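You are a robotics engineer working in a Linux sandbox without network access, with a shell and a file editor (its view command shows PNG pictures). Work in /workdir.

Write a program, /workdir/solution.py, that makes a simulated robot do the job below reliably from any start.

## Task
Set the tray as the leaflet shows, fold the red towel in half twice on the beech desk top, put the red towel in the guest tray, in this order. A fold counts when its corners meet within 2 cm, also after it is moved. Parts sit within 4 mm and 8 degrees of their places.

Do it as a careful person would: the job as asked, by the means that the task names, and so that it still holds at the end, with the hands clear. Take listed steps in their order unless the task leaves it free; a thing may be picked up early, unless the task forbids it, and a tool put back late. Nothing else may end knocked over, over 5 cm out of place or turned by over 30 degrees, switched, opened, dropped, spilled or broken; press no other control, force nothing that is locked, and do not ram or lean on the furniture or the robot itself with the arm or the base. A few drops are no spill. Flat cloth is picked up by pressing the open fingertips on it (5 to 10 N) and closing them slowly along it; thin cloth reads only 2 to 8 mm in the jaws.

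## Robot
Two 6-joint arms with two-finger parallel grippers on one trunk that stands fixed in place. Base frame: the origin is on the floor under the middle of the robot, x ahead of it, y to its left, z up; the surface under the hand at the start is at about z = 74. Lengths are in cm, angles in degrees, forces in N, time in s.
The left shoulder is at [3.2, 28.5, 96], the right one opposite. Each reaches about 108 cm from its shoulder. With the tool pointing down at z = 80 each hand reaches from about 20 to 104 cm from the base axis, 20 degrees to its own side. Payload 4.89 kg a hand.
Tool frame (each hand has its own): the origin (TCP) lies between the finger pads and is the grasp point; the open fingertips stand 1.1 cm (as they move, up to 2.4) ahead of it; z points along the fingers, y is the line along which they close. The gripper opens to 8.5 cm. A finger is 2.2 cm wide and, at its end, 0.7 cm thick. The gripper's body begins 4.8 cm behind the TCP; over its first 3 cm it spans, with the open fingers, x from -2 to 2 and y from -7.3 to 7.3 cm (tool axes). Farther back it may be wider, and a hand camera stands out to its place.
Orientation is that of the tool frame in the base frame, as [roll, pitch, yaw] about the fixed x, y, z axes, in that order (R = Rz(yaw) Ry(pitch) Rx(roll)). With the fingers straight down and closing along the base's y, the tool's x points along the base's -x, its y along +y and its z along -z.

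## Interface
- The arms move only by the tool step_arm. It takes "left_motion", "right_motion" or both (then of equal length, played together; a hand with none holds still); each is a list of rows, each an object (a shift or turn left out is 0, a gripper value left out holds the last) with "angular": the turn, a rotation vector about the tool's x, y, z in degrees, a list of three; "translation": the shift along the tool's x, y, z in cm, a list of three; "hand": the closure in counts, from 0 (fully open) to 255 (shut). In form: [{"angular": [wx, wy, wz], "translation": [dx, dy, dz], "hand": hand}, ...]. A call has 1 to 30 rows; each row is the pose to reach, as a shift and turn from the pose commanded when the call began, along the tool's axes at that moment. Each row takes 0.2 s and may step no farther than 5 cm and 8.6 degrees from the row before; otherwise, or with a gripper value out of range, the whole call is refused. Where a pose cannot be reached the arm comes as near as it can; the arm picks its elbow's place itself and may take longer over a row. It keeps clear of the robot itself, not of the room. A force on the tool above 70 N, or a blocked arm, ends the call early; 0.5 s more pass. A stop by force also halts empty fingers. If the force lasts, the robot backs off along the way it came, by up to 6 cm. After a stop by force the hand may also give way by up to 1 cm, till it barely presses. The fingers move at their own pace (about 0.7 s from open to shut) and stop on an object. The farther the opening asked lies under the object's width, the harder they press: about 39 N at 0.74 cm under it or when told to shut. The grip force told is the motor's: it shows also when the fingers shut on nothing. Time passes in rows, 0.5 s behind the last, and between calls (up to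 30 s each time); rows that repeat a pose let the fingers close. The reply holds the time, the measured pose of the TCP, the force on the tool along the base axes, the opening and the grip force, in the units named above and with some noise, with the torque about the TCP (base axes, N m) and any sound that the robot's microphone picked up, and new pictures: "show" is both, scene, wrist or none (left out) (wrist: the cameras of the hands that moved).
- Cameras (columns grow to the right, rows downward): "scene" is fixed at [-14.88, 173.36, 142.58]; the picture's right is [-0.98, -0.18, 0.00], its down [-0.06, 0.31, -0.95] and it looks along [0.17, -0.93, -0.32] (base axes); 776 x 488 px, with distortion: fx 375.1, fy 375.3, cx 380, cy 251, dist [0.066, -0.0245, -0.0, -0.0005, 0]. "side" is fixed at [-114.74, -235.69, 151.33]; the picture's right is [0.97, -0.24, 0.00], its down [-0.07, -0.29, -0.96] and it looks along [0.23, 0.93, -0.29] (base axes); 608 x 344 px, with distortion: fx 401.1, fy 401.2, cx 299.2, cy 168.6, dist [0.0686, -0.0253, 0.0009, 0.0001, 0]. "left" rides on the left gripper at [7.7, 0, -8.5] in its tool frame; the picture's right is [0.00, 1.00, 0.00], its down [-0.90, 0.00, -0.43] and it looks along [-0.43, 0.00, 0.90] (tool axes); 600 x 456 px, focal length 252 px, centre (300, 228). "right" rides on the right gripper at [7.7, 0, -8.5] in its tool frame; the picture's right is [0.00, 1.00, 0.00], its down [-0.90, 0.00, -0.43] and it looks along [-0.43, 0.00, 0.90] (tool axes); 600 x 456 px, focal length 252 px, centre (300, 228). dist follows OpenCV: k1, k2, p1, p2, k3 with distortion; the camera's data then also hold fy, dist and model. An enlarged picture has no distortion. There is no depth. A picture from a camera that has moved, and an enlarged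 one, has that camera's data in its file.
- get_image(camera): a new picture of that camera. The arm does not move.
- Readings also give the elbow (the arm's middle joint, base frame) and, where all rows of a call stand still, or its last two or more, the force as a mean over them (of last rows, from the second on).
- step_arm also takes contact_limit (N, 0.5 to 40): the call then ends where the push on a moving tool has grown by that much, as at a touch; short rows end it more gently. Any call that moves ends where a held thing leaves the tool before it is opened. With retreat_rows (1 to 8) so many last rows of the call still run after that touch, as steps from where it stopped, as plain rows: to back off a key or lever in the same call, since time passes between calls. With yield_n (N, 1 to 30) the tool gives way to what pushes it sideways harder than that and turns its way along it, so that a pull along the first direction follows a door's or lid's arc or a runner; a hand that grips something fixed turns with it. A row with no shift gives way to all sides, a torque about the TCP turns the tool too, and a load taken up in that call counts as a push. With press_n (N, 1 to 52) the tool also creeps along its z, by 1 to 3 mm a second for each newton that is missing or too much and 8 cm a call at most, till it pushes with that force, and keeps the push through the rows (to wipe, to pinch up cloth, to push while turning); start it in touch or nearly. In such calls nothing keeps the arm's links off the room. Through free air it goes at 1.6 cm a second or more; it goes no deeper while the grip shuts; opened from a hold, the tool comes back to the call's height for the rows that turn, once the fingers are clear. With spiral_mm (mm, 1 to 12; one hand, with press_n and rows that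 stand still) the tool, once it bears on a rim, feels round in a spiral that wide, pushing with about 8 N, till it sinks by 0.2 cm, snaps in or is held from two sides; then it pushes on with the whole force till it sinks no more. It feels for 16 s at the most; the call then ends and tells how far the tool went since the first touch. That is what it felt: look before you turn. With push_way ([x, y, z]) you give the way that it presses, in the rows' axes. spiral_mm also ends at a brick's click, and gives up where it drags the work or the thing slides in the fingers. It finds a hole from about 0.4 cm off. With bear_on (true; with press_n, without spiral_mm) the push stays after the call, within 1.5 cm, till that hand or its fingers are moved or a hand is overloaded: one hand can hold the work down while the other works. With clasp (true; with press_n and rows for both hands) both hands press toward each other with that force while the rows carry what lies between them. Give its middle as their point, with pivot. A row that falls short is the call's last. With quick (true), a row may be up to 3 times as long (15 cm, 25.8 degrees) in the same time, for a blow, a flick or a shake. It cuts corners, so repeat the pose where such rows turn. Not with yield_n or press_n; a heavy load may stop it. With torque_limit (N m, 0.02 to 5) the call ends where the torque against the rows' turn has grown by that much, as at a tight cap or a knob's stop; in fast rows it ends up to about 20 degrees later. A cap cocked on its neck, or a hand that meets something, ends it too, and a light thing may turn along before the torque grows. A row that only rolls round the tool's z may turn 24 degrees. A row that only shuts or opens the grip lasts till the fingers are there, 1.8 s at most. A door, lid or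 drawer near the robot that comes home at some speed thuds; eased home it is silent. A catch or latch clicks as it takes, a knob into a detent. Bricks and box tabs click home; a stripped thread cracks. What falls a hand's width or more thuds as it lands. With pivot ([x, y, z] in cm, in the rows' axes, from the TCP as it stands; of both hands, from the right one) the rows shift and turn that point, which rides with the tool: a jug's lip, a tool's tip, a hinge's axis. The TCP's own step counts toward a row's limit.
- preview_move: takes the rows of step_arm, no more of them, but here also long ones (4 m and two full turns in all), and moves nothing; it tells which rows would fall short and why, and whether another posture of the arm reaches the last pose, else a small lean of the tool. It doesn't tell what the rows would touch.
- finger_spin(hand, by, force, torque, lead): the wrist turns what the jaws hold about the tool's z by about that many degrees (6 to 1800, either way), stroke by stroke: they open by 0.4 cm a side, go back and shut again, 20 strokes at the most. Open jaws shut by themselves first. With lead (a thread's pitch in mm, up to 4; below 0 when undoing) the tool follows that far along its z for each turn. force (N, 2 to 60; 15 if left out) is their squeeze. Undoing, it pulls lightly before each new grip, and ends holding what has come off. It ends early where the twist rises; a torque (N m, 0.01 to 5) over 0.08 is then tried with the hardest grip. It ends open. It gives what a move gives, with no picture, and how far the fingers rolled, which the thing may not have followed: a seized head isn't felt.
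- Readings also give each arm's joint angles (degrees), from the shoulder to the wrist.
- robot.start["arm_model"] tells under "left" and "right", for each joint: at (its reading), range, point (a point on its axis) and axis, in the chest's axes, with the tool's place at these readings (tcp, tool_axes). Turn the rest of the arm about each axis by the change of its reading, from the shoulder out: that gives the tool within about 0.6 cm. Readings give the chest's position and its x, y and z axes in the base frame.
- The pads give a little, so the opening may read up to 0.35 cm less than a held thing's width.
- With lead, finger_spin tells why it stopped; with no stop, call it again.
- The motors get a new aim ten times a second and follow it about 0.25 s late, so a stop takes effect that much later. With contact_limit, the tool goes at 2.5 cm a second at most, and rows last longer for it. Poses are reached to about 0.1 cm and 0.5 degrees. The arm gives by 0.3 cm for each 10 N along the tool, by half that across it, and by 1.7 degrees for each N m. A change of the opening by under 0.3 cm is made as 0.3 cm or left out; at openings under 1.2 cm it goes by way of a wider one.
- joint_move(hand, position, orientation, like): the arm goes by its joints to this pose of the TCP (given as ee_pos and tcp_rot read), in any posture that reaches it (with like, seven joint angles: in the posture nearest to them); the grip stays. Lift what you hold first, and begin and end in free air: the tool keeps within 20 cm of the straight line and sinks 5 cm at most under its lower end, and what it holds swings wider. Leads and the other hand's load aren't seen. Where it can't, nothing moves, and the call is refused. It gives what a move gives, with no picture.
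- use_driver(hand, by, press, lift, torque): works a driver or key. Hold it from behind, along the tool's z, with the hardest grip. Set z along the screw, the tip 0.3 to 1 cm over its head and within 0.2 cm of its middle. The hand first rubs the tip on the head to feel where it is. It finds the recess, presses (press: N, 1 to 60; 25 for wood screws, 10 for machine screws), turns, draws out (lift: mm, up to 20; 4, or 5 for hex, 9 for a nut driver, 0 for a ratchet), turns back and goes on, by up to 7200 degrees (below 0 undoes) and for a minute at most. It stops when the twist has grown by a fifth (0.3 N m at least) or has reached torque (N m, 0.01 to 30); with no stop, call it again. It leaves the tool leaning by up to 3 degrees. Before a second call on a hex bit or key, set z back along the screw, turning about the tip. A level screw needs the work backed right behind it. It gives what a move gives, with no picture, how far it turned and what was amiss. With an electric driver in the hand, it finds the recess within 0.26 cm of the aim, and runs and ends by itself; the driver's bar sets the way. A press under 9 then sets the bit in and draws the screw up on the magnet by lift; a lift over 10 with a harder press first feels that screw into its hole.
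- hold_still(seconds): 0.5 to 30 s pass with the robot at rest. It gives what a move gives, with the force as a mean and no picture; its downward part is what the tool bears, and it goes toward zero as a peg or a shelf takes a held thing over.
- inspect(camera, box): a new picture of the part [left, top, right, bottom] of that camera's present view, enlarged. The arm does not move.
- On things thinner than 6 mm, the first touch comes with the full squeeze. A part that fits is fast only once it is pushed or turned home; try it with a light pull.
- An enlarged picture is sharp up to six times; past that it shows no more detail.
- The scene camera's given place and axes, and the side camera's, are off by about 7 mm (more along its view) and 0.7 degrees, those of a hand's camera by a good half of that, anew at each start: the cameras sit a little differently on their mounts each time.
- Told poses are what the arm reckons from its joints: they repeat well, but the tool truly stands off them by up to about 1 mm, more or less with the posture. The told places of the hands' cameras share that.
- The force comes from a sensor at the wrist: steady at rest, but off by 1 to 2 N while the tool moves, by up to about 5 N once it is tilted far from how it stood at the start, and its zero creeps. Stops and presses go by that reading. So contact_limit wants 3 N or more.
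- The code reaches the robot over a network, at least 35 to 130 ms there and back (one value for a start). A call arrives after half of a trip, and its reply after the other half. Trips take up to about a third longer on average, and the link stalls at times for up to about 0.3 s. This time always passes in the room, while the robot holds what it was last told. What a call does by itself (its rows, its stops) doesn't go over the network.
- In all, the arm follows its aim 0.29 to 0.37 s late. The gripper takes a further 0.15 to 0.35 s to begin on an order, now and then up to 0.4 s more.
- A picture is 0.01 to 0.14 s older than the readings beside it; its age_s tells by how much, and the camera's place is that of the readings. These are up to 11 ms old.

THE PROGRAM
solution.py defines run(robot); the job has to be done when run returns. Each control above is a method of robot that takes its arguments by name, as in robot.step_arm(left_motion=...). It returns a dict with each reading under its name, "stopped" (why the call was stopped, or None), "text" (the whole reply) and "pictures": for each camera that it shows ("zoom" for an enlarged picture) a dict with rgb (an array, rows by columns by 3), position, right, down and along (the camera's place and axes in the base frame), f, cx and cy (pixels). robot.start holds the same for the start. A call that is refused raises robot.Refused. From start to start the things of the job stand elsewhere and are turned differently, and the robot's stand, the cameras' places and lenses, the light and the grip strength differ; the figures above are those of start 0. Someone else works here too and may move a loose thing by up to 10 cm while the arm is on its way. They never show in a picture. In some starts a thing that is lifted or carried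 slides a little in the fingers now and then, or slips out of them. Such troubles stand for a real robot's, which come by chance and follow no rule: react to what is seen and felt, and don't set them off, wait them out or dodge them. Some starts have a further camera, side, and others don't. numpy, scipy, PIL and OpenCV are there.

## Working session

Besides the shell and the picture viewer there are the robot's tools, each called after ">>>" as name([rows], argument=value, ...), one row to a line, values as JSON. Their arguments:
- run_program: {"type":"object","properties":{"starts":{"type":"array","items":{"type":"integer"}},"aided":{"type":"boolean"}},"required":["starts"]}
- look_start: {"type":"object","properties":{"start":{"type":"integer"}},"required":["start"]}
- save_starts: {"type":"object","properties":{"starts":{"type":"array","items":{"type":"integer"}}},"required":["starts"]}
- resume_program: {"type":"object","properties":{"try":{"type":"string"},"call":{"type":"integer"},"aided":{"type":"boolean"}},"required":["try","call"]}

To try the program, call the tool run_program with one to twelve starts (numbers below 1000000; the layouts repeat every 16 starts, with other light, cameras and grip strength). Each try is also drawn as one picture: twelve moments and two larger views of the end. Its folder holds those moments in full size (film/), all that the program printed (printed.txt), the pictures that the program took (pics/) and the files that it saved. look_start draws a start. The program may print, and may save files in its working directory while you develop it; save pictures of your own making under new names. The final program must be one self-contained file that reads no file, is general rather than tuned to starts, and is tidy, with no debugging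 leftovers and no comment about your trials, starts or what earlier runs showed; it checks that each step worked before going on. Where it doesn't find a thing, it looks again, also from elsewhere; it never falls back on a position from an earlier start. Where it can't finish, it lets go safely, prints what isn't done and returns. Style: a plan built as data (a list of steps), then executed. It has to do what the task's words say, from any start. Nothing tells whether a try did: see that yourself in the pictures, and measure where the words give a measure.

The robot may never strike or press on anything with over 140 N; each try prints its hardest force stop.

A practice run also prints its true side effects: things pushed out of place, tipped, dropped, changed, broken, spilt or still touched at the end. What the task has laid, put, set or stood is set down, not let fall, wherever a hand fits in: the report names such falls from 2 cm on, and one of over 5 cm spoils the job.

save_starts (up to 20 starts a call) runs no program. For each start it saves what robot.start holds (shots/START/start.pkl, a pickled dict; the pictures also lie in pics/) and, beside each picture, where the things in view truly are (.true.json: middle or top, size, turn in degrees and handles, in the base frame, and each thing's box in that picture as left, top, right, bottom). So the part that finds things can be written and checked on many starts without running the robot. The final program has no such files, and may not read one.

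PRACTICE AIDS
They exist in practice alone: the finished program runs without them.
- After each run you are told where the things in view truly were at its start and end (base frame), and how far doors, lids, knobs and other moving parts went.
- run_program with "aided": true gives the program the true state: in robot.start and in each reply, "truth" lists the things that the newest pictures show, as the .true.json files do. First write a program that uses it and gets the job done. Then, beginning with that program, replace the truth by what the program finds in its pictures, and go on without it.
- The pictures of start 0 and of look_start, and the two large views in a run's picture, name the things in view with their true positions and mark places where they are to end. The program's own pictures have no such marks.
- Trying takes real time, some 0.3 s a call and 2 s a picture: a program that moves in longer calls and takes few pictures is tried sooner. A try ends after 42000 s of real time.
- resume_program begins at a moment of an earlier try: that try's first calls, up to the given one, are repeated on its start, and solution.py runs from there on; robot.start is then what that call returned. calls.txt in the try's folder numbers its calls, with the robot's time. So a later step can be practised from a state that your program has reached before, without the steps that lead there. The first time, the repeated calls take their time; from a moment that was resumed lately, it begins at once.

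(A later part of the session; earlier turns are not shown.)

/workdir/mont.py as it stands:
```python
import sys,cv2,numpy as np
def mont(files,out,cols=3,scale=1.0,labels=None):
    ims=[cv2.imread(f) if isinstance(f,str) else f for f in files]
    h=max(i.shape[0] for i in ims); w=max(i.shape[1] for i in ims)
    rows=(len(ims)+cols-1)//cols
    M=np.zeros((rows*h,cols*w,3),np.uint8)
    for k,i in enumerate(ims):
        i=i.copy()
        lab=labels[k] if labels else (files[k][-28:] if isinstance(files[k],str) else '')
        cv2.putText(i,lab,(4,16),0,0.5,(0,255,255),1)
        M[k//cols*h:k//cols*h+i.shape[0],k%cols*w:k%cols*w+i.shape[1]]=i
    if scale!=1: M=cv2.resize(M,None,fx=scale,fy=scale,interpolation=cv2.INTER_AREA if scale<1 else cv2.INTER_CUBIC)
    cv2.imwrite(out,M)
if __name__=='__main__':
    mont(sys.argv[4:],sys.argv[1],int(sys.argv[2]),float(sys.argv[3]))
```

```bash
cd /workdir && sed -n 200,560p src/g*
```

```text
        half = heading(angle) * self.width / 2
        return hands_at(self.bench, {hand: (middle + SIDE[hand] * half, angle + self.twists[hand], self.leans[hand]) for hand in HANDS}, height)

    def go(self, *way, angle=90.0):
        """Carry it through these places (its middle, its height), turned so that it runs at this angle toward the left hand."""
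        states = [np.array([*self.middle, self.height, self.angle])]
        for middle, height in way:
            count = int(abs(angle - states[-1][3]) / 15.0) + 1
            states += list(np.linspace(states[-1], [*middle, height, angle], count + 1)[1:])
        carry(self.bench, along_path([self._poses(state[:2], *state[2:]) for state in states[1:]]))
        (self.middle, self.height), self.angle = way[-1], angle

    def stretch(self, most):
        """Draw the hands apart till the cloth pulls, and keep a width that just holds it straight."""
        arms, more = self.bench.arms, heading(self.angle) * (most - self.width) / 2
        arms.move({hand: [shifted(arms.pose(hand), SIDE[hand] * more)] for hand in HANDS}, step=0.5, contact_limit=3.0)
        check_pinch(self.bench, HANDS)
        self.width = gap(*(fingertips(self.bench, hand) for hand in HANDS)) - 0.7
        note('   stretched to %.1f' % (self.width + 0.7))


# ---------------------------------------------------------------- spreading the towel

FLAT = np.array([TOWEL_SHORT, TOWEL_LONG])
CORNER_DEPTH = 2.6


def pick_corner(bench, hand):
    """The most pointed corner that has room for the hand and lies within its reach."""
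    cloth = bench.cloth
    free = bare_wood([cloth.view], bench.desk) | ~cloth.seen | ndimage.binary_dilation(cloth.mask, disc(1.5))
    things = GRID[~ndimage.binary_closing(free, disc(1.0), border_value=1) & (GRID[..., 0] > bench.front + 3.0)]
    middle = cloth.points.mean(axis=0)

    def cost(corner):
        xy, yaw, _ = corner_grip(corner, 3.0)
        room = np.linalg.norm(things - xy, axis=1).min(initial=10.0)
        reach = min(bench.arms.spare_reach(hand, tip_pose(xy, bench.desk, 0.0, yaw)), xy[0] - bench.front - 1.0)
        evenness = cloth.weave(xy, 5.0)[1]
        return corner.angle - 3.0 * gap(corner.tip, middle) - 80.0 * evenness - 12.0 * room - 15.0 * min(reach, 2.0)

    farthest = cloth.points[np.argmax(np.linalg.norm(cloth.points - middle, axis=1))]
    return min(cloth.corners() or [cloth.corner_at(farthest)], key=cost)


def fetch(bench):
    """Bring the towel over from the right hand's side of the desk."""
    pinch(bench, {"right": (bench.cloth.points.mean(axis=0), 0.0, UPRIGHT)}, 5.0)
    bench.folded = False
    lay_on_desk(bench, "right")


def trail(bench):
    """Lift the towel by a corner with the left hand and draw it out lengthwise on the desk.

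    A folded towel is pinched well inside its open corner: there only the uppermost layer comes along.
    """
    (x, y), cloth = work_centre(bench), bench.cloth
    corner = cloth.corner_at(cloth.near_corners()[1]) if bench.folded else pick_corner(bench, "left")
    grip = corner_grip(corner, 6.5 if bench.folded else 2.8)
    pinch(bench, {"left": grip}, 4.8)
    bench.folded = False
    turned = -90.0 if heading(grip[1]) @ corner.inward > 0 else 90.0
    way = (((x - 2.0, y + 6.0), 45.0), ((x - 2.0, y - 24.0), 45.0), ((x - 1.0, y - 14.0), 39.0), ((x, y + 26.0), 2.5))
    carry(bench, {"left": [hand_at(bench, "left", bench.cloth.points.mean(axis=0), 26.0, grip[1])]
                  + [hand_at(bench, "left", place, height, turned) for place, height in way]}, step=3.3)


def lay_diagonal(bench):
    """Take the far end of the trailed towel too, and lay it down creased along its diagonal."""
    (x, y), front = work_centre(bench), bench.front
    cloth = bench.cloth = Cloth(bench, bench.view_from("right", (x, y - 8.0), 36.0))
    snapshot(bench, "right", cloth)
    lengths = np.linalg.norm(cloth.points - fingertips(bench, "left"), axis=1)
    if lengths.max(initial=0.0) < 24.0:
        raise Trouble("the towel is still bunched up")
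    pinch(bench, {"right": corner_grip(cloth.corner_at(cloth.points[np.argmax(lengths)], 6.0), 3.0, 90.0)}, 6.0)
    line = Line(bench)
    line.width, line.twists = line.width - 1.0, {"left": bench.arms.pose("left")[3] - 90.0, "right": 0.0}
    line.go(((x, y), 12.0), ((front + 28.0, y), 25.0))
    line.stretch(44.0)
    line.go(((front + 31.0, y), 23.0), ((front + 26.0, y), 18.0), ((front + 8.0, y), 1.2))
    let_go(bench, HANDS)


def comb(line, reach, height):
    """Lay the hanging towel down away from the robot.  Its tail is drawn over the desk's edge, which leaves it flat."""
    (_, y), front = work_centre(line.bench), line.bench.front
    line.go(((front - 5.0, y), 28.0))
    line.go(((front - 3.0, y), 22.5), ((front + 12.0, y), 10.0), ((front + reach, y), height))


def lay_flat(bench, corners):
    """Lift a long edge by its left and right corner till the towel hangs open, and lay it down with that edge leading."""
    (left, right), (x, y) = corners, work_centre(bench)
    normal = across(left.tip - right.tip)
    outward = np.sign(normal[0] * (normal @ (left.tip - bench.cloth.points.mean(axis=0))))
    yaws = {hand: 45.0 * SIDE[hand] * outward for hand in HANDS}
    pinch(bench, {hand: corner_grip(corner, CORNER_DEPTH, 0.8 * yaws[hand]) for hand, corner in zip(HANDS, corners)}, 2 * CORNER_DEPTH)
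    line = Line(bench)
    line.width, line.twists = min(line.width, 31.0), {hand: yaws[hand] - 90.0 for hand in HANDS}
    line.go(((x, y), 14.0), ((x - 8.0 * outward, y), 28.0))
    line.stretch(38.0)
    comb(line, 27.0, 1.0)
    let_go(bench, HANDS, 2 * CORNER_DEPTH)


def lies_open(bench):
    """Whether the towel lies spread out with a straight long edge toward the robot."""
    cloth = bench.cloth
    if cloth.share < 0.62:
        return False
    left, right = cloth.near_corners()
    middle, along = (left + right) / 2, unit(left - right)
    bow = cloth.span(-across(along), along, middle @ along - 6.0, middle @ along + 6.0)[0] + middle @ across(along)
    ahead, aside = middle - (bench.front, work_centre(bench)[1])
    note('   open? share %.2f' % cloth.share, left.round(1), right.round(1), 'length %.1f bow %.1f' % (gap(left, right), bow), round(cloth.box.skew, 1))
    return (abs(gap(left, right) - TOWEL_LONG) < 2.5 and abs(bow) < 3.0 and abs(bearing(along) - 90.0) < 15.0
            and abs(cloth.box.skew) < 15.0 and -3.0 < ahead < 14.0 and abs(aside) < 12.0)


def spread_towel(bench):
    """Open the towel out, each time from the edge that lies best."""
    lays = 0
    see_towel(bench, "left", bench.cloth.box.centre if bench.cloth else work_centre(bench) + 18.0 * LEFT)
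    for _ in range(7):
        if lies_open(bench):
            return
        corners = lays < 2 and not bench.folded and bench.cloth.free_edge()
        lays = lays + 1 if corners else 0
        if corners:
            lay_flat(bench, corners)
        elif bench.cloth.box.centre[1] < work_centre(bench)[1] - 18.0:
            fetch(bench)
        else:
            trail(bench)
            lay_diagonal(bench)
        see_towel(bench, "left", work_centre(bench), 0.2)


def jut_edge(bench):
    """Press on the towel behind its near corners and push these out over the desk's edge.  Returns where they are then."""
    corners = dict(zip(HANDS, bench.cloth.near_corners()))
    edge = corners["left"] - corners["right"]
    yaw, half = bearing(edge) - 90.0, np.linalg.norm(edge) / 2 + 0.1
    ends = {hand: np.array([bench.front - OVERHANG - bench.farther, work_centre(bench)[1] + SIDE[hand] * half]) for hand in HANDS}
    inset = {hand: np.array([4.7 + bench.farther, -3.4 * SIDE[hand]]) for hand in HANDS}
    touch(bench, {hand: (turned(corners[hand] + inset[hand], corners[hand], yaw), yaw, UPRIGHT) for hand in HANDS}, 4.0)
    bench.go_both({hand: [pose_at(ends[hand] + inset[hand], bench.arms.pose(hand)[2])] for hand in HANDS}, step=1.0, press_n=6.0, show="wrist")
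    lift(bench, HANDS)
    return ends


def turn_over(bench):
    """Take the near corners flat in the jaws, which leaves no crease in them, and lay the towel down by them."""
    arms, ways = bench.arms, {hand: heading(18.0 * SIDE[hand]) for hand in HANDS}
    grips = clamp(bench, {hand: (corner - 1.6 * SIDE[hand] * LEFT, ways[hand]) for hand, corner in jut_edge(bench).items()}, 1)
    rise = ((1.5, 5.0, 25.0), (6.0, 15.0, 50.0), (8.0, 28.0, 80.0))
    carry(bench, {hand: [pitched(bench, hand, grips[hand] + out * AHEAD, height, ways[hand], pitch, AHEAD) for out, height, pitch in rise]
                  for hand in HANDS})
    line = Line(bench, {hand: arms.pose(hand)[4:] for hand in HANDS})
    line.height, line.width = 28.0, line.width - 0.5
    line.stretch(line.width + 5.0)
    comb(line, 27.5, 0.4)
    arms.grip_moving({hand: shifted(arms.pose(hand), 1.25 * AHEAD, 0.2) for hand in HANDS}, 0.9, 2.5, show="wrist")
    bench.go_both({hand: [bench.within_reach(hand, shifted(arms.pose(hand), 2.2 * AHEAD, z)) for z in (0.0, 8.0)] for hand in HANDS}, step=1.5, show="wrist")
    see_towel(bench, "left", work_centre(bench), 0.2)


def lies_flat(bench):
    cloth = bench.cloth
    note('   flat? share %.2f' % cloth.share, cloth.box.size.round(1), 'short', cloth.shortfalls(FLAT).round(1))
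    return lies_open(bench) and cloth.shortfalls(FLAT).max() < 1.2


def smooth_towel(bench):
    """Turn the towel over till no corner is turned in any more."""
    for _ in range(3):
        turn_over(bench)
        if lies_flat(bench) or not lies_open(bench):
            return


# ---------------------------------------------------------------- folding the towel

HALVED = np.array([19.5, TOWEL_SHORT])
QUARTERED = np.array([19.6, 13.5])
COMPARTMENT = np.array([24.4, 19.8])
SKEW = 12.0
JUT = 3.1  # how far the corners of several layers are to jut out over the desk's edge


def crease_ends(cloth, inset):
    """The near and the far end of the line that halves the towel between its left and its right edge."""
    away, left = cloth.box.axes
    ends = []
    for side in (-1.0, 1.0):
        middle = cloth.beside(1, side, 1.5, 4.5).mean()
        ends.append(middle * left + (cloth.span(side * away, left, middle - 2.5, middle + 2.5)[1] - inset) * side * away)
    return ends


def fold_once(bench):
    """Lift the towel by its middle line, so that its halves hang side by side, and lay it down over the desk's edge.

    It is laid askew, so that the left pair of corners juts out over the edge where the jaws can get under it.
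    """
    near, far = crease_ends(bench.cloth, 1.6)
    yaw, way, angle = bearing(far - near), heading(SKEW), 90.0 + SKEW
    pinch(bench, {"left": (far, yaw, UPRIGHT), "right": (near, yaw, UPRIGHT)}, 5.0)
    line = Line(bench)
    line.width -= 0.3
    line.go((line.middle, TOWEL_LONG / 2), angle=line.angle)
    line.stretch(line.width + 4.0)
    end = np.array([bench.front - JUT, work_centre(bench)[1] + 11.0]) + 18.0 * way - TOWEL_SHORT / 2 * across(way)
    line.go((end - 27.0 * way, 21.0), angle=angle)
    line.go(*((end - back * way, height) for back, height in ((26.0, 13.5), (19.0, 11.0), (4.0, 2.5), (0.0, 0.7))), angle=angle)
    let_go(bench, HANDS, 4.0)
    bench.folded = True
    see_towel(bench, "right", work_centre(bench) - 6.0 * AHEAD, 0.4)


def lies_folded(cloth, size, slack):
    """Whether an even layer lies uppermost, and the outline is this large at both sides and at the near edge."""
    sizes = np.array([*(np.ptp(cloth.beside(0, side)) for side in (1.0, -1.0)), np.ptp(cloth.beside(1, -1.0))])
    note('   folded? share %.3f' % cloth.share, cloth.box.centre.round(1), cloth.box.size.round(1), round(cloth.box.skew, 1), sizes.round(1), 'even %.2f' % cloth.weave(cloth.box.centre, 25.0)[1])
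    return np.abs(sizes - size[[0, 0, 1]]).max() < slack and cloth.weave(cloth.box.centre, 25.0)[1] > 0.43


def is_halved(bench):
    return lies_folded(bench.cloth, HALVED, 1.5)


def slide(bench, xy, crest, shift, turn, height):
    """Press on the crest of a crease, which ties the layers together, and slide and turn the towel by it."""
    note('   slide', xy.round(1), np.round(shift, 1), round(turn, 1))
    centre = turned(bench.cloth.box.centre, xy, turn) + shift
    touch(bench, {"right": (xy, wrap(bearing(crest) + 45.0, 180.0) + 45.0, UPRIGHT)}, 7.5)
    pose = bench.arms.pose("right")
    bench.go("right", pose_at(pose[:2] + shift, pose[2], pose[3] + turn, pose[4:]), step=0.8, press_n=6.0)
    see_towel(bench, "right", centre, height)


def jut_pair(bench):
    """Turn the halved towel till its left pair of corners juts out as far as the jaws need."""
    for _ in range(3):
        box = bench.cloth.box
        missing = bench.cloth.near_corners()[0][0] - bench.front + JUT + bench.farther
        note('   overhang %.2f' % (JUT + bench.farther - missing))
        if -0.9 < missing < 0.6:
            return
        turn = np.clip(box.skew + 3.2 * missing, 7.0, 21.0) - box.skew
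        slide(bench, box.corner((1.0, 0.0), 2.0), box.axes[1], np.clip(2.0 * missing, -5.0, 5.0) * box.axes[1], turn, 0.4)
    raise Trouble("the towel's corners do not jut out over the desk's edge")


def fold_twice(bench):
    """Turn the left half over onto the right: its corners in the right hand's jaws, its far end in the left hand's."""
    jut_pair(bench)
    arms, cloth = bench.arms, bench.cloth
    (away, left), yaw = cloth.box.axes, cloth.box.skew
    near_right, near_left = cloth.beside(1, -1.0, 0.7, 3.5)[0], cloth.beside(1, -1.0, 2.5, 5.5)[1]
    far, (far_right, far_left) = cloth.beside(0, 1.0, 3.0, 8.0)[1] - 3.5, cloth.beside(1, 1.0, 2.5, 5.5)
    start = clamp(bench, {"right": ((near_left - 1.6) * left, away)}, 2)["right"]
    end = start + (near_right + 1.6 - start @ left) * left + 0.8 * away
    touch(bench, {"left": (far * away + (far_left - 1.3) * left, yaw, 2.0 * left)}, 4.0)
    arms.grip_moving({"left": shifted(arms.pose("left"), -1.35 * left)}, 4.0, 1.3, press_n=PINCH_FORCE)
    arms.grip(["left"], 1.3, 0.0, press_n=PINCH_FORCE)
    far_start, far_end = fingertips(bench, "left"), (far + 0.4) * away + (far_right + 5.4) * left

    def arc(share):
        over, up, low = (1 - np.cos(np.pi * share)) / 2, np.sin(np.pi * share), 0.3 + 0.9 * share
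        return {"right": level(bench, start + over * (end - start), low + 9.7 * up, away, 75.0 - 15.0 * share, 90.0 - 180.0 * share),
                "left": hand_at(bench, "left", far_start + over * (far_end - far_start), low + 7.7 * up, yaw)}

    for shares in np.split(np.linspace(0.125, 1.0, 8), 2):
        carry(bench, along_path([arc(share) for share in shares]))
    arms.grip_moving({"left": shifted(arms.pose("left"), -1.5 * left, 0.3)}, 0.9, 3.0)
    bench.go("left", *(bench.within_reach("left", shifted(arms.pose("left"), -1.5 * left, z)) for z in (2.5, 6.0)), step=1.5, show="wrist")
    holder = {"left": (far * away + (far_right + 7.0) * left, yaw, UPRIGHT)}
    bench.go("left", *(hands_at(bench, holder, height, 3.0)["left"] for height in (7.0, 1.3)), step=2.5)
    bear(bench, ["left"], 5.0, bear_on=True, show="wrist")
    unclamp(bench)
    lift(bench, ["left"])
    see_towel(bench, "right", end + 8.0 * away + 5.0 * left, 0.8)


def is_quartered(bench):
    return lies_folded(bench.cloth, QUARTERED, 1.7)


# ---------------------------------------------------------------- laying the towel in the tray

def find_tray(bench):
    """The middle of the tray's towel compartment, as the last view of the towel shows it."""
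    view, grid = bench.cloth.view, plane(WORK_X, WORK_Y, bench.desk + 1.8)
    guess = np.mean([bench.places[ring][:2] for ring in RINGS], axis=0) - 18.1 * AHEAD
    dark = np.where(view.sees(grid), 1.0 - sample(view.colour("wood"), view.project(grid)), 0.5).astype(np.float32)
    x, y = np.meshgrid(np.arange(-60, 61) * CELL, np.arange(-60, 61) * CELL, indexing="ij")
    outside = np.maximum(-x - 12.85, np.abs(y) - 10.5)
    kernel = np.where((np.abs(outside) < 1.3) & (x < 10.0), -np.sign(outside), 0.0)
    score = cv2.filter2D(dark, -1, (kernel / np.sum(kernel > 0)).astype(np.float32)) * within(guess, 12.0)
    centre = GRID[np.unravel_index(np.argmax(score), score.shape)]
    note('   tray', centre, 'guess', guess.round(1), 'score %.2f' % score.max())
    if score.max() < 0.5:
        bench.cloth.view = bench.view_from("right", guess, 38.0)
        return None
    for shape in RINGS + PARTS:
        bench.places[shape] = bench.places[shape] + np.append(centre - guess, 0.0)
    return centre


def see_tray(bench):
    for _ in range(2):
        centre = find_tray(bench)
        if centre is not None:
            return centre
    raise Trouble("the tray is not to be seen")


def jut_stack(bench):
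    """Slide the folded towel square to the desk's edge, till its stack of corners juts out over it."""
    for _ in range(4):
        box, goal = bench.cloth.box, bench.front - JUT - bench.farther
        stack = bench.cloth.near_corners()[1] + 1.8 * box.axes[1]
        note('   overhang %.2f' % (bench.front - stack[0]))
        if -0.6 < stack[0] - goal < 0.55 and abs(box.skew) < 10.0:
            return stack
        xy, turn = box.corner((1.0, 1.0), (8.0, 2.3)), -box.skew - 2.0
        slide(bench, xy, box.axes[0], (goal - 0.2 - turned(stack, xy, turn)[0]) * AHEAD, turn, 0.8)
    raise Trouble("the towel's corners do not jut out over the desk's edge")


def stow_towel(bench):
    """Take all four corners in the jaws, so that they stay together, and lay the towel down in the tray."""
    stack = jut_stack(bench)
    box, tray = bench.cloth.box, see_tray(bench)
    start = clamp(bench, {"right": (stack, box.axes[0])}, 4)["right"]
    lever = box.axes @ (box.corner((1.0, 0.0), QUARTERED[0] / 2) - start)
    way, end = unit(lever), tray - lever
    hang = way @ (lever + QUARTERED / 2) + 0.5

    def pose(xy, height, pitch, ahead=AHEAD):
        return pitched(bench, "right", xy, height, ahead, pitch, turned(way, UPRIGHT, bearing(ahead)))

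    rise = ((1.5, 5.0, 25.0), (6.0, 13.0, 45.0), (11.0, hang + 3.0, 65.0))
    descent = ((hang - 3.0, hang + 0.5, 65.0), (0.5 * hang, 0.78 * hang, 58.0), (2.8, 7.5, 52.0), (0.0, 2.1, 50.0))
    carry(bench, {"right": [pose(start + out * way @ box.axes, height, pitch, box.axes[0]) for out, height, pitch in rise]
                  + [pose(end + (hang - 2.0) * way, hang + 3.5, 65.0)]})
    carry(bench, {"right": [pose(end + out * way, height, pitch) for out, height, pitch in descent]}, step=2.0)
    unclamp(bench)
    see_towel(bench, "right", tray, 1.3)


def is_stowed(bench):
    reach = np.abs(bench.cloth.points - see_tray(bench)).max(axis=0)
    note('   stowed?', reach)
    return lies_folded(bench.cloth, QUARTERED, 3.0) and np.all(reach < COMPARTMENT / 2 + 0.8)
```

```bash
cd /workdir && cat dev/common.py dev/debug.py dev/e_all.py dev/rep2.sh dev/p.py; ls runs/036_start54 runs/036_start54/film; cat runs/036_start54/calls.txt | head -60
```

```text
def dump(bench):
    pickle.dump(dict(desk=bench.desk,places={s.name:p for s,p in bench.places.items()},cams={h:(c.mount,c.tint) for h,c in bench.cameras.items()},wood=bench.wood,front=bench.front),open('state.pkl','wb'))
def resume(robot,d):
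    bench=Bench.__new__(Bench); st=pickle.load(open(d+'/state.pkl','rb'))
    if 'arm_model' not in robot.start:
        s0=pickle.load(open('/workdir/shots/0/start.pkl','rb')); robot.start=dict(s0,**robot.start)
    bench.__init__(robot); bench.desk=st['desk']; bench.wood=st['wood']
    bench.front=st.get('front',57.3)
    for h,(m,t) in st['cams'].items(): bench.cameras[h].mount=m; bench.cameras[h].tint=t
    bench.places={s:st['places'][s.name] for s in PARTS+RINGS}; bench.seated=list(PARTS); dump(bench)
    return bench
def corners(): return np.array(Spy.me.truth['red towel']['own_corners'])
def snapshot(bench,hand,cloth):
    if cloth.share<0.02: return
    v=cloth.view; px=v.project(np.column_stack([cloth.points,np.full(len(cloth.points),bench.desk)])); lo,hi=px.min(0)-20,px.max(0)+20
    c=(lo+hi)/2; h=max((hi-lo)[0]/2,(hi-lo)[1]/2*600/456); h=np.array([h,h*456/600]); c=np.clip(c,h,v.size-h)
    try: bench.robot.inspect(camera=hand,box=[int(x) for x in (*(c-h),*(c+h))])
    except Exception as e: note('zoom',e)
    if 'red towel' in Spy.me.truth:
        C=corners(); d=np.linalg.norm(C[:,None]-C[None],axis=-1); note('   TRUTH',str(C.tolist()).replace(' ',''),'sides %.1f %.1f / %.1f %.1f diag %.1f %.1f all %.2f'%(d[0,1],d[2,3],d[0,3],d[1,2],d[0,2],d[1,3],d.max()))
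import time, pickle, os
def truth(r):
    t=r.get('truth') or []
    if isinstance(t,dict): t=t.get('things',t)
    return {(x['name']+('_top' if 'top' in x else '')):x for x in t}
class Spy:
    """Logs every call to log.txt and keeps every reply that has pictures."""
    def __init__(s,robot):
        s.robot=robot; s.start=robot.start; s.Refused=robot.Refused; s.n=0; s.t0=time.time(); s.f=open('log.txt','a'); s.truth=truth(robot.start)
        Spy.me=s
    def note(s,*a):
        print(*a,file=s.f,flush=True)
    def __getattr__(s,name):
        def call(**k):
            r=getattr(s.robot,name)(**k); s.n+=1
            line='#%d %.0fs %s'%(s.n,time.time()-s.t0,name)
            if 't' in r: line+=' t=%.1f'%r['t']
            for h in HANDS:
                if h+'_motion' in k and h+'_ee_pos' in r:
                    line+=' | %s%d %s %s F%s o%.2f'%(h[0],len(k[h+'_motion']),r[h+'_ee_pos'],r[h+'_tcp_rot'],r[h+'_force'],r[h+'_opening'])
            line+=' '+' '.join('%s=%s'%(a,b) for a,b in k.items() if 'motion' not in a)
            if r.get('stopped'): line+=' STOP '+r['stopped'][:70]
            extra=[l for l in r['text'].split('\n') if not l.startswith(('t:','left_','right_','chest','left joints','right joints','stopped')) and ' times; ' not in l and l.strip()]
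            if extra: line+=' TEXT '+' / '.join(extra)[:300]
            s.note(line)
            if r.get('pictures'):
                pickle.dump(r,open('reply_%03d.pkl'%s.n,'wb'))
                T=truth(r); s.truth.update(T)
                t=T.get('red towel')
                if t and (t['own_corners']!=getattr(s,'was',None)):
                    s.was=t['own_corners']; s.note('      towel',t['own_corners'],t['lies_open'],t['top_z'])
            return r
        return call
def note(*a): Spy.me.note(*a)
SETBACKS=4
_run=run
_spread=spread_towel
class Enough(Exception): pass
def spread_once(bench):
    if bench.folded and not REDO: raise Enough()
    _spread(bench)
REDO=False
PLAN=[Step(s.name,spread_once,s.holds) if s.action is _spread else s for s in PLAN]
def run(robot):
    try: _run(Spy(robot))
    except Enough: print('stopped instead of spreading again')
# rep2.sh RUN_start [from] : compact story
for d in "$@"; do echo "== $d"; sed -n "/STEP ${FROM:-smooth}/,\$p" /workdir/runs/$d/log.txt | grep -E "inspect|TRUTH|STEP|SETBACK|pinched|stretched|clamped|folded|flat\?|overhang|slide|stowed" | uniq | sed -E 's/ [0-9]+s inspect.*//; s/TRUTH \[\[.*\]\] sides//; s/ diag / d /; s/np.float[0-9]+//g; s/  +/ /g; s/\[ /[/g; s/ \]/]/g; s/^ //; s/share //; s/stretched to/str/' | cut -c1-100 | tr '\n' '|' | sed 's/|STEP/\nSTEP/g' | cut -c1-${W:-900} | head -${N:-40}; echo; done
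"""p.py RUN cols scale n:key ...: raw pictures of replies"""
from util import *
d='/workdir/runs/'+sys.argv[1]; ims=[]; names=[]
for a in sys.argv[4:]:
    n,k=a.split(':'); k={'l':'left','r':'right','z':'zoom','s':'scene','d':'side'}[k]
    ims.append(reply(d,int(n))['pictures'][k]['rgb'][:,:,::-1].copy()); names.append(a)
mont(ims,'/workdir/view/a.png',int(sys.argv[2]),float(sys.argv[3]),names)
runs/036_start54:
calls.txt
film
film.png
log.txt
pics
printed.txt
reply_001.pkl
reply_006.pkl
reply_007.pkl
reply_008.pkl
reply_010.pkl
reply_011.pkl
reply_013.pkl
reply_015.pkl
reply_018.pkl
reply_019.pkl
reply_022.pkl
reply_023.pkl
reply_025.pkl
reply_029.pkl
reply_030.pkl
reply_031.pkl
reply_033.pkl
reply_034.pkl
reply_035.pkl
reply_037.pkl
reply_038.pkl
reply_039.pkl
reply_040.pkl
reply_041.pkl
reply_043.pkl
reply_044.pkl
reply_045.pkl
reply_046.pkl
reply_047.pkl
reply_049.pkl
reply_050.pkl
reply_051.pkl
reply_052.pkl
reply_057.pkl
reply_059.pkl
reply_060.pkl
reply_061.pkl
reply_063.pkl
reply_064.pkl
reply_065.pkl
reply_067.pkl
reply_068.pkl
reply_069.pkl
reply_071.pkl
reply_072.pkl
reply_073.pkl
reply_074.pkl
reply_075.pkl
reply_077.pkl
reply_078.pkl
reply_079.pkl
reply_080.pkl
reply_085.pkl
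reply_087.pkl
reply_088.pkl
reply_089.pkl
reply_090.pkl
reply_091.pkl
reply_093.pkl
reply_094.pkl
reply_095.pkl
reply_096.pkl
reply_097.pkl
reply_099.pkl
reply_100.pkl
reply_101.pkl
reply_102.pkl
reply_103.pkl
reply_105.pkl
reply_106.pkl
reply_107.pkl
reply_108.pkl
reply_109.pkl
reply_111.pkl
reply_112.pkl
reply_117.pkl
reply_119.pkl
reply_120.pkl
reply_121.pkl
reply_123.pkl
reply_124.pkl
reply_125.pkl
reply_127.pkl
reply_128.pkl
reply_129.pkl
reply_131.pkl
reply_132.pkl
reply_133.pkl
reply_135.pkl
reply_136.pkl
reply_137.pkl
reply_138.pkl
reply_139.pkl
reply_140.pkl
reply_145.pkl
reply_147.pkl
reply_148.pkl
reply_149.pkl
reply_150.pkl
reply_151.pkl
reply_153.pkl
reply_154.pkl
reply_155.pkl
reply_157.pkl
reply_158.pkl
reply_159.pkl
reply_161.pkl
reply_162.pkl
reply_163.pkl
reply_164.pkl
reply_165.pkl
reply_167.pkl
reply_168.pkl
solution.py
state.pkl

runs/036_start54/film:
00_0s.png
01_20s.png
02_53s.png
03_72s.png
04_90s.png
05_115s.png
06_137s.png
07_172s.png
08_204s.png
09_241s.png
10_299s.png
11_334s.png
1 1.9 s step_arm
2 7.0 s step_arm
3 9.7 s step_arm
4 10.8 s step_arm
5 12.2 s step_arm
6 15.2 s step_arm
7 19.9 s step_arm
8 22.4 s step_arm
9 24.9 s step_arm
10 28.5 s step_arm
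11 33.0 s step_arm
12 36.3 s step_arm
13 47.2 s step_arm
14 48.4 s step_arm
15 51.1 s step_arm
16 53.0 s step_arm
17 54.3 s step_arm
18 56.8 s step_arm
19 58.8 s step_arm
20 61.6 s step_arm
21 63.5 s step_arm
22 65.0 s step_arm
23 68.0 s step_arm
24 69.2 s step_arm
25 71.8 s step_arm
26 73.5 s step_arm
27 74.9 s step_arm
28 76.2 s step_arm
29 77.9 s step_arm
30 79.7 s step_arm
31 81.1 s step_arm
32 82.5 s step_arm
33 84.2 s step_arm
34 86.0 s step_arm
35 87.4 s step_arm
36 88.7 s step_arm
37 90.4 s step_arm
38 92.2 s step_arm
39 94.4 s step_arm
40 96.4 s step_arm
41 97.8 s step_arm
42 99.2 s step_arm
43 100.9 s step_arm
44 102.7 s step_arm
45 104.7 s step_arm
46 106.7 s step_arm
47 108.1 s step_arm
48 109.5 s step_arm
49 111.2 s step_arm
50 113.1 s step_arm
51 115.3 s step_arm
52 117.3 s step_arm
53 118.3 s step_arm
54 122.0 s step_arm
55 122.9 s step_arm
56 124.4 s step_arm
57 127.5 s step_arm
58 128.9 s step_arm
59 130.6 s step_arm
60 132.4 s step_arm
```

```bash
cd /workdir && head -80 runs/036_start54/printed.txt; echo ------; head -80 runs/036_start60/printed.txt
```

```text
once more: the right hand was stopped: stopped in row 3 (right hand): the held thing left the tool; the commanded pose is now the measured one
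once more: the tea strainer is not where it was
once more: the tea strainer is not where it was
once more: the tea strainer is not where it was
once more: the tea strainer is not where it was
setback in 'set the tea strainer in the clay cup': the tea strainer could not be seated
once more: the tea strainer is not where it was
once more: the tea strainer is not where it was
once more: the tea strainer is not where it was
once more: the tea strainer is not where it was
once more: the tea strainer is not where it was
setback in 'set the tea strainer in the clay cup': the tea strainer could not be seated
once more: the tea strainer is not where it was
once more: the tea strainer is not where it was
once more: the tea strainer is not where it was
once more: the tea strainer is not where it was
once more: the tea strainer is not where it was
setback in 'set the tea strainer in the clay cup': the tea strainer could not be seated
once more: the tea strainer is not where it was
once more: the tea strainer is not where it was
once more: the tea strainer is not where it was
once more: the tea strainer is not where it was
once more: the tea strainer is not where it was
setback in 'set the tea strainer in the clay cup': the tea strainer could not be seated
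once more: the tea strainer is not where it was
once more: the tea strainer is not where it was
once more: the tea strainer is not where it was
once more: the tea strainer is not where it was
once more: the tea strainer is not where it was
setback in 'set the tea strainer in the clay cup': the tea strainer could not be seated
not done: set the tea strainer in the clay cup; set the clay lid in the tea strainer; set the sugar pot in the small ring; spread the towel out; smooth its corners; fold it in half; fold it in half again; lay it in the tray
------
once more: the right hand was stopped: stopped in row 6 (right hand): the held thing left the tool; the commanded pose is now the measured one
once more: the tea strainer is not where it was
setback in 'set the tea strainer in the clay cup': the tea strainer is not to be found
once more: the tea strainer is not where it was
setback in 'set the tea strainer in the clay cup': the tea strainer is not to be found
once more: the tea strainer is not where it was
once more: the tea strainer is not where it was
once more: the tea strainer is not where it was
once more: the tea strainer is not where it was
once more: the tea strainer is not where it was
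setback in 'set the tea strainer in the clay cup': the tea strainer could not be seated
once more: the tea strainer is not where it was
once more: the tea strainer is not where it was
once more: the tea strainer is not where it was
once more: the tea strainer is not where it was
once more: the tea strainer is not where it was
setback in 'set the tea strainer in the clay cup': the tea strainer could not be seated
once more: the tea strainer is not where it was
once more: the tea strainer is not where it was
once more: the tea strainer is not where it was
once more: the tea strainer is not where it was
once more: the tea strainer is not where it was
setback in 'set the tea strainer in the clay cup': the tea strainer could not be seated
not done: set the tea strainer in the clay cup; set the clay lid in the tea strainer; set the sugar pot in the small ring; spread the towel out; smooth its corners; fold it in half; fold it in half again; lay it in the tray
```

```bash
cd /workdir && sed -n 1,60p runs/036_start54/log.txt | cut -c1-260; echo; sed -n 28,62p runs/036_start60/log.txt | cut -c1-260; cat dev/util.py
```

```text
STEP find the tea things
#1 6s step_arm t=1.9 | l6 [76.98, 23.04, 115.99] [-180.0, 0.1, -180.0] F[-0.7, -0.2, -0.2] o8.51 | r6 [76.92, -22.99, 116.02] [-180.0, 0.0, 179.9] F[0.5, -0.2, -0.3] o8.51 show=wrist
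      towel [[74.1, 16.3, 74.1], [84.9, 15.6, 74.1], [86.3, 40.2, 74.1], [69.9, 29.2, 74.1]] 0.37 80.0
#2 22s step_arm t=7.0 | r11 [69.99, -7.71, 77.09] [-180.0, 0.0, 179.9] F[0.4, 0.0, 0.1] o8.51 
#3 30s step_arm t=9.7 | r16 [70.02, -7.69, 75.11] [-180.0, 0.0, 179.9] F[-0.1, 0.4, 1.1] o8.51 contact_limit=4.0 STOP stopped in row 10 (right hand): the force on the tool changed by as mu
#4 33s step_arm t=10.8 | r2 [70.02, -7.69, 75.11] [-180.0, 0.0, 179.9] F[0.1, 0.3, 0.6] o8.51 
#5 36s step_arm t=12.2 | r4 [70.01, -7.72, 88.02] [-180.0, 0.0, 179.9] F[0.3, 0.3, -0.4] o8.51 
#6 43s step_arm t=15.2 | r11 [81.81, -16.08, 93.01] [179.8, 0.0, -109.7] F[-0.1, 0.0, 0.0] o8.51 show=wrist
#7 53s step_arm t=19.9 | r20 [81.8, -16.06, 95.0] [179.8, 0.0, 110.2] F[0.4, 0.4, -0.5] o8.51 show=wrist
#8 59s step_arm t=22.4 | r9 [92.89, -38.79, 90.02] [179.8, -0.1, 169.9] F[0.5, 0.0, -0.6] o8.51 show=wrist
#9 66s step_arm t=24.9 | r9 [61.99, -42.05, 101.98] [179.9, 0.1, -179.9] F[0.9, -0.5, -0.5] o8.51 
#10 76s step_arm t=28.5 | l14 [77.93, -8.43, 93.03] [-180.0, -0.2, 90.1] F[0.2, -0.2, 0.3] o8.51 show=wrist
#11 87s step_arm t=33.0 | l19 [77.65, -8.19, 95.03] [-180.0, -0.1, -140.2] F[-0.2, -0.3, -0.4] o8.51 show=wrist
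#12 94s step_arm t=36.3 | l13 [61.94, 42.04, 101.98] [-179.9, -0.1, 179.8] F[-0.1, -0.8, -0.5] o8.51 
STEP set the clay cup in the large ring
#13 125s step_arm t=47.2 | r12 [89.38, -15.27, 84.71] [-179.7, 4.9, 150.4] F[0.0, -0.2, -0.4] o8.51 show=wrist
   sight clay cup [ 89.53 -15.39  74.02] was [ 89.54 -15.39  74.02] share 0.83 score 0.84
#14 127s step_arm t=48.4 | r2 [89.39, -15.3, 84.76] [179.7, 5.0, 149.8] F[0.3, -0.4, -0.1] o8.51 
#15 133s step_arm t=51.1 | r2 [89.38, -15.31, 79.95] [179.8, 5.0, 149.8] F[0.0, -0.6, 0.3] o8.51 contact_limit=6.0 show=wrist
   between [ 0.02 -0.04  0.  ] share 0.68
#16 137s step_arm t=53.0 | r2 [89.38, -15.3, 79.96] [-179.8, 4.9, 149.9] F[0.2, -0.2, 0.5] o5.81 
#17 141s step_arm t=54.3 | r3 [89.34, -15.28, 83.14] [-179.8, 4.8, 149.9] F[-0.1, -0.4, -2.0] o5.81 
#18 149s step_arm t=56.8 | r9 [95.4, -37.65, 83.21] [-180.0, 5.1, -180.0] F[0.3, 0.6, -0.8] o5.81 show=wrist
   held clay cup [-0.01 -0.07  0.    0.    0.  ] 0.51 [-0.12 -0.07  0.06 -0.31  0.  ] 0.57
   sight large ring [ 97.08 -45.14  74.52] was [ 97.07 -45.12  74.52] share 0.75 score 0.81
#19 156s step_arm t=58.8 | r5 [96.98, -45.13, 82.21] [-180.0, 5.1, 179.9] F[0.1, 1.0, -0.5] o5.81 show=wrist
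   held clay cup [-0.04 -0.05  0.    0.    0.  ] 0.56 [-0.07 -0.05  0.03 -0.03  0.  ] 0.61
#20 164s step_arm t=61.6 | r11 [96.95, -45.1, 80.49] [-180.0, 5.1, -180.0] F[0.3, -0.3, 0.5] o5.81 contact_limit=3.5 STOP stopped in row 10 (right hand): the force on the tool changed by as mu
   seat error [ 0.05  0.04  0.03  0.    0.1  -0.  ]
#21 167s step_arm t=63.5 | r2 [96.94, -45.1, 80.48] [-179.9, 5.1, -180.0] F[-0.2, -0.5, 0.7] o7.60 
#22 171s step_arm t=65.0 | r4 [96.96, -45.13, 86.17] [-180.0, 5.1, 179.9] F[-0.4, -0.2, -0.8] o7.60 show=wrist
   seated? clay cup [ 0.04 -0.02  0.    0.    0.  ] 0.78 [-0.   -0.09  0.06  0.03 -0.57] 0.86
STEP set the tea strainer in the clay cup
#23 177s step_arm t=68.0 | r11 [88.96, -4.95, 84.7] [-179.9, 5.1, -180.0] F[0.0, 0.0, -0.6] o8.51 show=wrist
   sight tea strainer [89.3  -4.98 74.02] was [89.29 -4.94 74.02] share 0.88 score 0.97
#24 180s step_arm t=69.2 | r2 [89.02, -5.02, 84.74] [-180.0, 5.1, 179.9] F[-0.2, -0.4, 0.0] o8.51 
#25 185s step_arm t=71.8 | r2 [89.03, -5.03, 80.14] [-180.0, 5.1, -180.0] F[0.3, -0.7, 0.4] o8.51 contact_limit=6.0 show=wrist
   between [ 0.07 -0.05  0.  ] share 0.92
#26 190s step_arm t=73.5 | r2 [89.03, -5.02, 80.16] [-179.9, 5.1, -180.0] F[0.1, -0.4, 0.6] o5.74 
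#27 194s step_arm t=74.9 | r3 [89.04, -4.98, 84.98] [-180.0, 5.1, -180.0] F[0.1, -0.2, -0.6] o5.02  STOP stopped in row 3 (right hand): the held thing left the tool; the comma
#28 196s step_arm t=76.2 | r3 [89.06, -4.96, 90.96] [-180.0, 5.1, 179.9] F[0.3, -0.6, -0.5] o8.47 
#29 200s step_arm t=77.9 | r5 [83.09, -7.59, 103.99] [-180.0, 0.3, 179.9] F[0.7, 0.2, -0.8] o8.47 show=wrist
   find_again tea strainer [88.75 -8.75 74.02] score 0.70
#30 204s step_arm t=79.7 | r5 [88.4, -9.64, 91.0] [-180.0, 0.0, -180.0] F[0.5, -0.3, -0.1] o8.47 show=wrist
   sight tea strainer [88.71 -9.23 74.02] was [88.75 -8.75 74.02] share 0.40 score 0.67
#31 207s step_arm t=81.1 | r3 [88.51, -9.26, 84.77] [-179.8, 4.9, -180.0] F[0.0, -0.3, -0.3] o8.47 show=wrist
   sight tea strainer [88.94 -9.01 74.02] was [88.71 -9.23 74.02] share 0.30 score 0.66
#32 210s step_arm t=82.5 | r3 [88.51, -9.24, 91.05] [-179.8, 4.9, -180.0] F[0.4, -0.1, -0.9] o8.47 
#33 214s step_arm t=84.2 | r5 [84.3, -10.91, 104.05] [-180.0, 0.2, 180.0] F[0.5, 0.2, 0.1] o8.47 show=wrist
   find_again tea strainer [88.75 -9.   74.02] score 0.70
#34 219s step_arm t=86.0 | r5 [88.42, -9.89, 91.03] [180.0, 0.0, 180.0] F[0.2, 0.0, 0.1] o8.47 show=wrist
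   sight tea strainer [88.76 -9.27 74.02] was [88.75 -9.   74.02] share 0.42 score 0.69
#35 222s step_arm t=87.4 | r3 [88.58, -9.25, 84.77] [179.9, 5.0, 179.9] F[0.1, -0.1, 0.1] o8.47 show=wrist
   sight tea strainer [88.91 -9.06 74.02] was [88.76 -9.27 74.02] share 0.34 score 0.67
#36 224s step_arm t=88.7 | r3 [88.6, -9.26, 91.0] [179.9, 4.9, 179.9] F[0.5, 0.1, -0.9] o8.47 
#37 229s step_arm t=90.4 | r5 [84.38, -10.97, 104.05] [179.9, 0.2, 179.9] F[0.3, -0.1, -0.5] o8.47 show=wrist
   find_again tea strainer [88.75 -9.   74.02] score 0.69
#38 233s step_arm t=92.2 | r5 [88.45, -9.88, 91.02] [179.9, 0.1, 179.9] F[-0.1, -0.1, 0.1] o8.47 show=wrist
   sight tea strainer [88.65 -9.27 74.02] was [88.75 -9.   74.02] share 0.36 score 0.68
#39 238s step_arm t=94.4 | r6 [78.03, -25.09, 104.05] [-180.0, 0.1, 179.9] F[0.7, 0.1, 0.0] o8.47 show=wrist

#20 172s step_arm t=62.5 | r10 [92.15, -44.97, 80.5] [-180.0, 0.2, -180.0] F[-0.3, 0.7, 1.3] o5.74 contact_limit=3.5 STOP stopped in row 10 (right hand): the force on the tool changed by as mu
   seat error [ 0.02 -0.   -0.01  0.    0.2  -0.  ]
#21 176s step_arm t=64.4 | r2 [92.15, -44.97, 80.5] [179.6, -0.1, 180.0] F[-0.5, 0.2, 0.6] o7.60 
#22 179s step_arm t=65.9 | r4 [92.18, -44.94, 86.18] [180.0, -0.4, -180.0] F[0.2, -0.1, 0.5] o7.60 show=wrist
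   seated? clay cup [0.01 0.11 0.   0.   0.  ] 0.80 [0.11 0.13 0.   0.87 0.22] 0.88
STEP set the tea strainer in the clay cup
#23 185s step_arm t=68.7 | r10 [90.58, -7.34, 84.78] [-179.8, 4.6, 179.9] F[0.6, -0.1, 1.1] o8.49 show=wrist
   sight tea strainer [90.65 -7.37 74.04] was [90.76 -7.41 74.04] share 0.88 score 0.94
#24 187s step_arm t=70.0 | r2 [90.43, -7.4, 84.8] [179.9, 5.0, 179.8] F[0.8, 0.2, 0.8] o8.49 
#25 192s step_arm t=72.5 | r2 [90.44, -7.4, 80.16] [179.9, 5.0, 179.8] F[0.6, 0.4, 1.7] o8.49 contact_limit=6.0 show=wrist
   between [0.07 0.02 0.  ] share 0.82
#26 197s step_arm t=74.3 | r2 [90.45, -7.4, 80.19] [179.9, 5.0, -179.7] F[0.9, 0.9, 1.3] o5.77 
#27 201s step_arm t=75.7 | r3 [90.43, -7.42, 84.99] [179.9, 5.0, -179.7] F[0.6, 0.6, -0.2] o5.77 
#28 206s step_arm t=77.4 | r12 [90.35, -22.34, 87.23] [179.9, 4.8, 179.9] F[0.1, 1.0, 1.1] o4.96 show=wrist STOP stopped in row 6 (right hand): the held thing left the tool; the comma
#29 209s step_arm t=78.5 | r2 [90.39, -22.37, 91.04] [180.0, 4.8, 179.8] F[0.4, 0.5, -0.1] o8.53 
#30 213s step_arm t=80.1 | r4 [87.87, -22.96, 104.06] [179.9, 0.2, 179.8] F[-0.2, 0.3, 0.7] o8.53 show=wrist
   find_again tea strainer [89.5  -5.5  74.04] score 0.62
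#31 217s step_arm t=82.1 | r6 [87.34, -7.28, 91.03] [179.9, 0.2, 179.9] F[-0.3, 0.2, 1.1] o8.53 show=wrist
   sight tea strainer [89.23 -4.3  74.04] was [89.5  -5.5  74.04] share 0.34 score 0.64
#32 222s step_arm t=84.3 | r7 [78.0, -25.07, 104.09] [179.9, 0.1, 179.9] F[1.4, 0.7, 0.5] o8.53 show=wrist
   find_again tea strainer [88.5  -5.75 74.04] score 0.46
#33 227s step_arm t=86.7 | r7 [87.2, -7.12, 91.04] [179.9, 0.0, 179.9] F[0.5, 0.1, 1.9] o8.53 show=wrist
   sight tea strainer [89.46 -4.68 74.04] was [88.5  -5.75 74.04] share 0.41 score 0.63
#34 230s step_arm t=88.1 | r3 [89.26, -4.69, 84.8] [179.9, 4.7, -179.7] F[0.6, -0.2, 0.5] o8.53 show=wrist
   sight tea strainer [89.19 -4.23 74.04] was [89.46 -4.68 74.04] share 0.26 score 0.60
#35 233s step_arm t=89.6 | r3 [88.84, -4.88, 90.98] [179.9, 4.7, -179.7] F[0.2, 0.3, 0.3] o8.53 
#36 237s step_arm t=91.3 | r5 [82.92, -7.52, 104.07] [-180.0, 0.1, -179.9] F[0.0, 0.4, 0.7] o8.53 show=wrist
   find_again tea strainer [89.   -4.25 74.04] score 0.67
#37 241s step_arm t=93.1 | r5 [86.85, -6.1, 90.99] [-180.0, 0.0, -179.9] F[-0.1, 1.0, 0.4] o8.53 show=wrist
   sight tea strainer [89.34 -4.76 74.04] was [89.   -4.25 74.04] share 0.32 score 0.61
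#38 247s step_arm t=95.3 | r7 [78.01, -24.97, 104.08] [-180.0, 0.1, -180.0] F[0.4, 1.1, 0.5] o8.53 show=wrist
   find_again tea strainer [88.5  -5.75 74.04] score 0.47
#39 253s step_arm t=97.6 | r7 [87.26, -7.12, 91.0] [-179.9, 0.0, -179.9] F[0.0, 0.1, 0.2] o8.53 show=wrist
   sight tea strainer [88.83 -4.94 74.04] was [88.5  -5.75 74.04] share 0.33 score 0.63
#40 258s step_arm t=99.6 | r6 [74.04, -3.97, 104.03] [179.9, -0.1, -160.1] F[0.8, 0.6, 0.6] o8.53 show=wrist
import sys; sys.path[:0]=['/workdir/dev','/workdir']
from lib import *
import glob,pickle,time,os,re
from mont import mont
np.set_printoptions(precision=2,suppress=True,linewidth=200)
def truth(r): return {(x['name']+('_top' if 'top' in x else '')):x for x in (r.get('truth') or [])}
def state(d):
    st=pickle.load(open(d+'/state.pkl','rb')); cams={}
    for h,(m,t) in st['cams'].items():
        cams[h]=Camera(); cams[h].mount=m; cams[h].tint=t
    return st,cams
def reply(d,n): return pickle.load(open(d+'/reply_%03d.pkl'%n,'rb'))
def view(d,n,h='right',cams=None,key=None):
    r=reply(d,n); cams=cams or state(d)[1]; p=r['pictures'][key or h]
    v=View(p,cams[h],r.get(h+'_opening',8.5)); v.bgr=p['rgb'][:,:,::-1].copy(); v.reply=r; return v
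def dots(im,px,col=(0,255,0),k=1,r=1):
    for p in np.reshape(px,(-1,2)): cv2.circle(im,tuple(((p+.5)*k).astype(int).tolist()),r,col,-1)
def lastn(d,key):
    return [int(f[-7:-4]) for f in sorted(glob.glob(d+'/reply_*.pkl')) if key in pickle.load(open(f,'rb'))['pictures']]
def rect(v,x0=55,x1=98,y0=-22,y1=32,k=16,z=74.2,tr=None):
    g=plane(np.arange(x1,x0,-1/k),np.arange(y1,y0,-1/k),z); im=sample(v.bgr,v.project(g))
    for x in range(60,x1,5): cv2.putText(im,str(x),(0,int((x1-x)*k)+4),0,0.35,(255,255,255),1)
    for y in range(-50,y1,5): cv2.putText(im,'|%d'%y,(int((y1-y)*k)-1,im.shape[0]-3),0,0.35,(255,255,255),1)
    t=truth(v.reply).get('red towel')
    if t:
        for i,c in enumerate(t['own_corners']):
            p=(int((y1-c[1])*k),int((x1-c[0])*k)); cv2.circle(im,p,3,(0,255,0),-1); cv2.putText(im,str(i+1),(p[0]+4,p[1]-4-8*(i%2)),0,0.4,(0,255,0),1)
    return im
import lib
lib.note=print; lib.snapshot=lambda *a:0
class B:
    def __init__(s,d):
        st,s.cameras=state(d); s.desk=st['desk']; s.wood=st['wood']; s.front=st.get('front',57.3); s.places={x:st['places'][x.name] for x in PARTS+RINGS}
def mark(im,p,x1=98,y1=32,k=16,col=(255,255,0),d=None):
    q=lambda p:(int((y1-p[1])*k),int((x1-p[0])*k)); cv2.circle(im,q(p),4,col,1)
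    if d is not None: cv2.line(im,q(p),q(p[:2]+3*d),col,1)
```

```bash
cd /workdir && for f in runs/*/printed.txt; do if grep -q "left the tool\|not in the jaws" $f; then echo "$f: $(grep -m2 'once more' $f | cut -c1-130 | tr '\n' '|')"; fi; done
```

```text
runs/008_start29/printed.txt: once more: the right hand was stopped: stopped in row 7 (right hand): the held thing left the tool; the commanded pose is now the |
runs/015_start48/printed.txt: once more: the right hand was stopped: stopped in row 3 (right hand): the held thing left the tool; the commanded pose is now the |
runs/015_start50/printed.txt: once more: the right hand was stopped: stopped in row 5 (right hand): the held thing left the tool; the commanded pose is now the |once more: the clay cup is not where it was|
runs/015_start54/printed.txt: once more: the right hand was stopped: stopped in row 8 (right hand): the held thing left the tool; the commanded pose is now the |
runs/032_start48/printed.txt: once more: the tea strainer is not between the fingers|
runs/032_start49/printed.txt: once more: the clay cup is not where it was|
runs/032_start50/printed.txt: 
runs/032_start51/printed.txt: 
runs/032_start54/printed.txt: once more: the right hand was stopped: stopped in row 4 (right hand): the held thing left the tool; the commanded pose is now the |
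runs/032_start63/printed.txt: 
runs/033_start52/printed.txt: once more: the right hand was stopped: stopped in row 3 (right hand): the held thing left the tool; the commanded pose is now the |
runs/035_start52/printed.txt: once more: the clay cup is not where it was|once more: the right hand was stopped: stopped in row 4 (right hand): the held thing left the tool; the commanded pose is now the |
runs/036_start54/printed.txt: once more: the right hand was stopped: stopped in row 3 (right hand): the held thing left the tool; the commanded pose is now the |once more: the tea strainer is not where it was|
runs/036_start60/printed.txt: once more: the right hand was stopped: stopped in row 6 (right hand): the held thing left the tool; the commanded pose is now the |once more: the tea strainer is not where it was|
```

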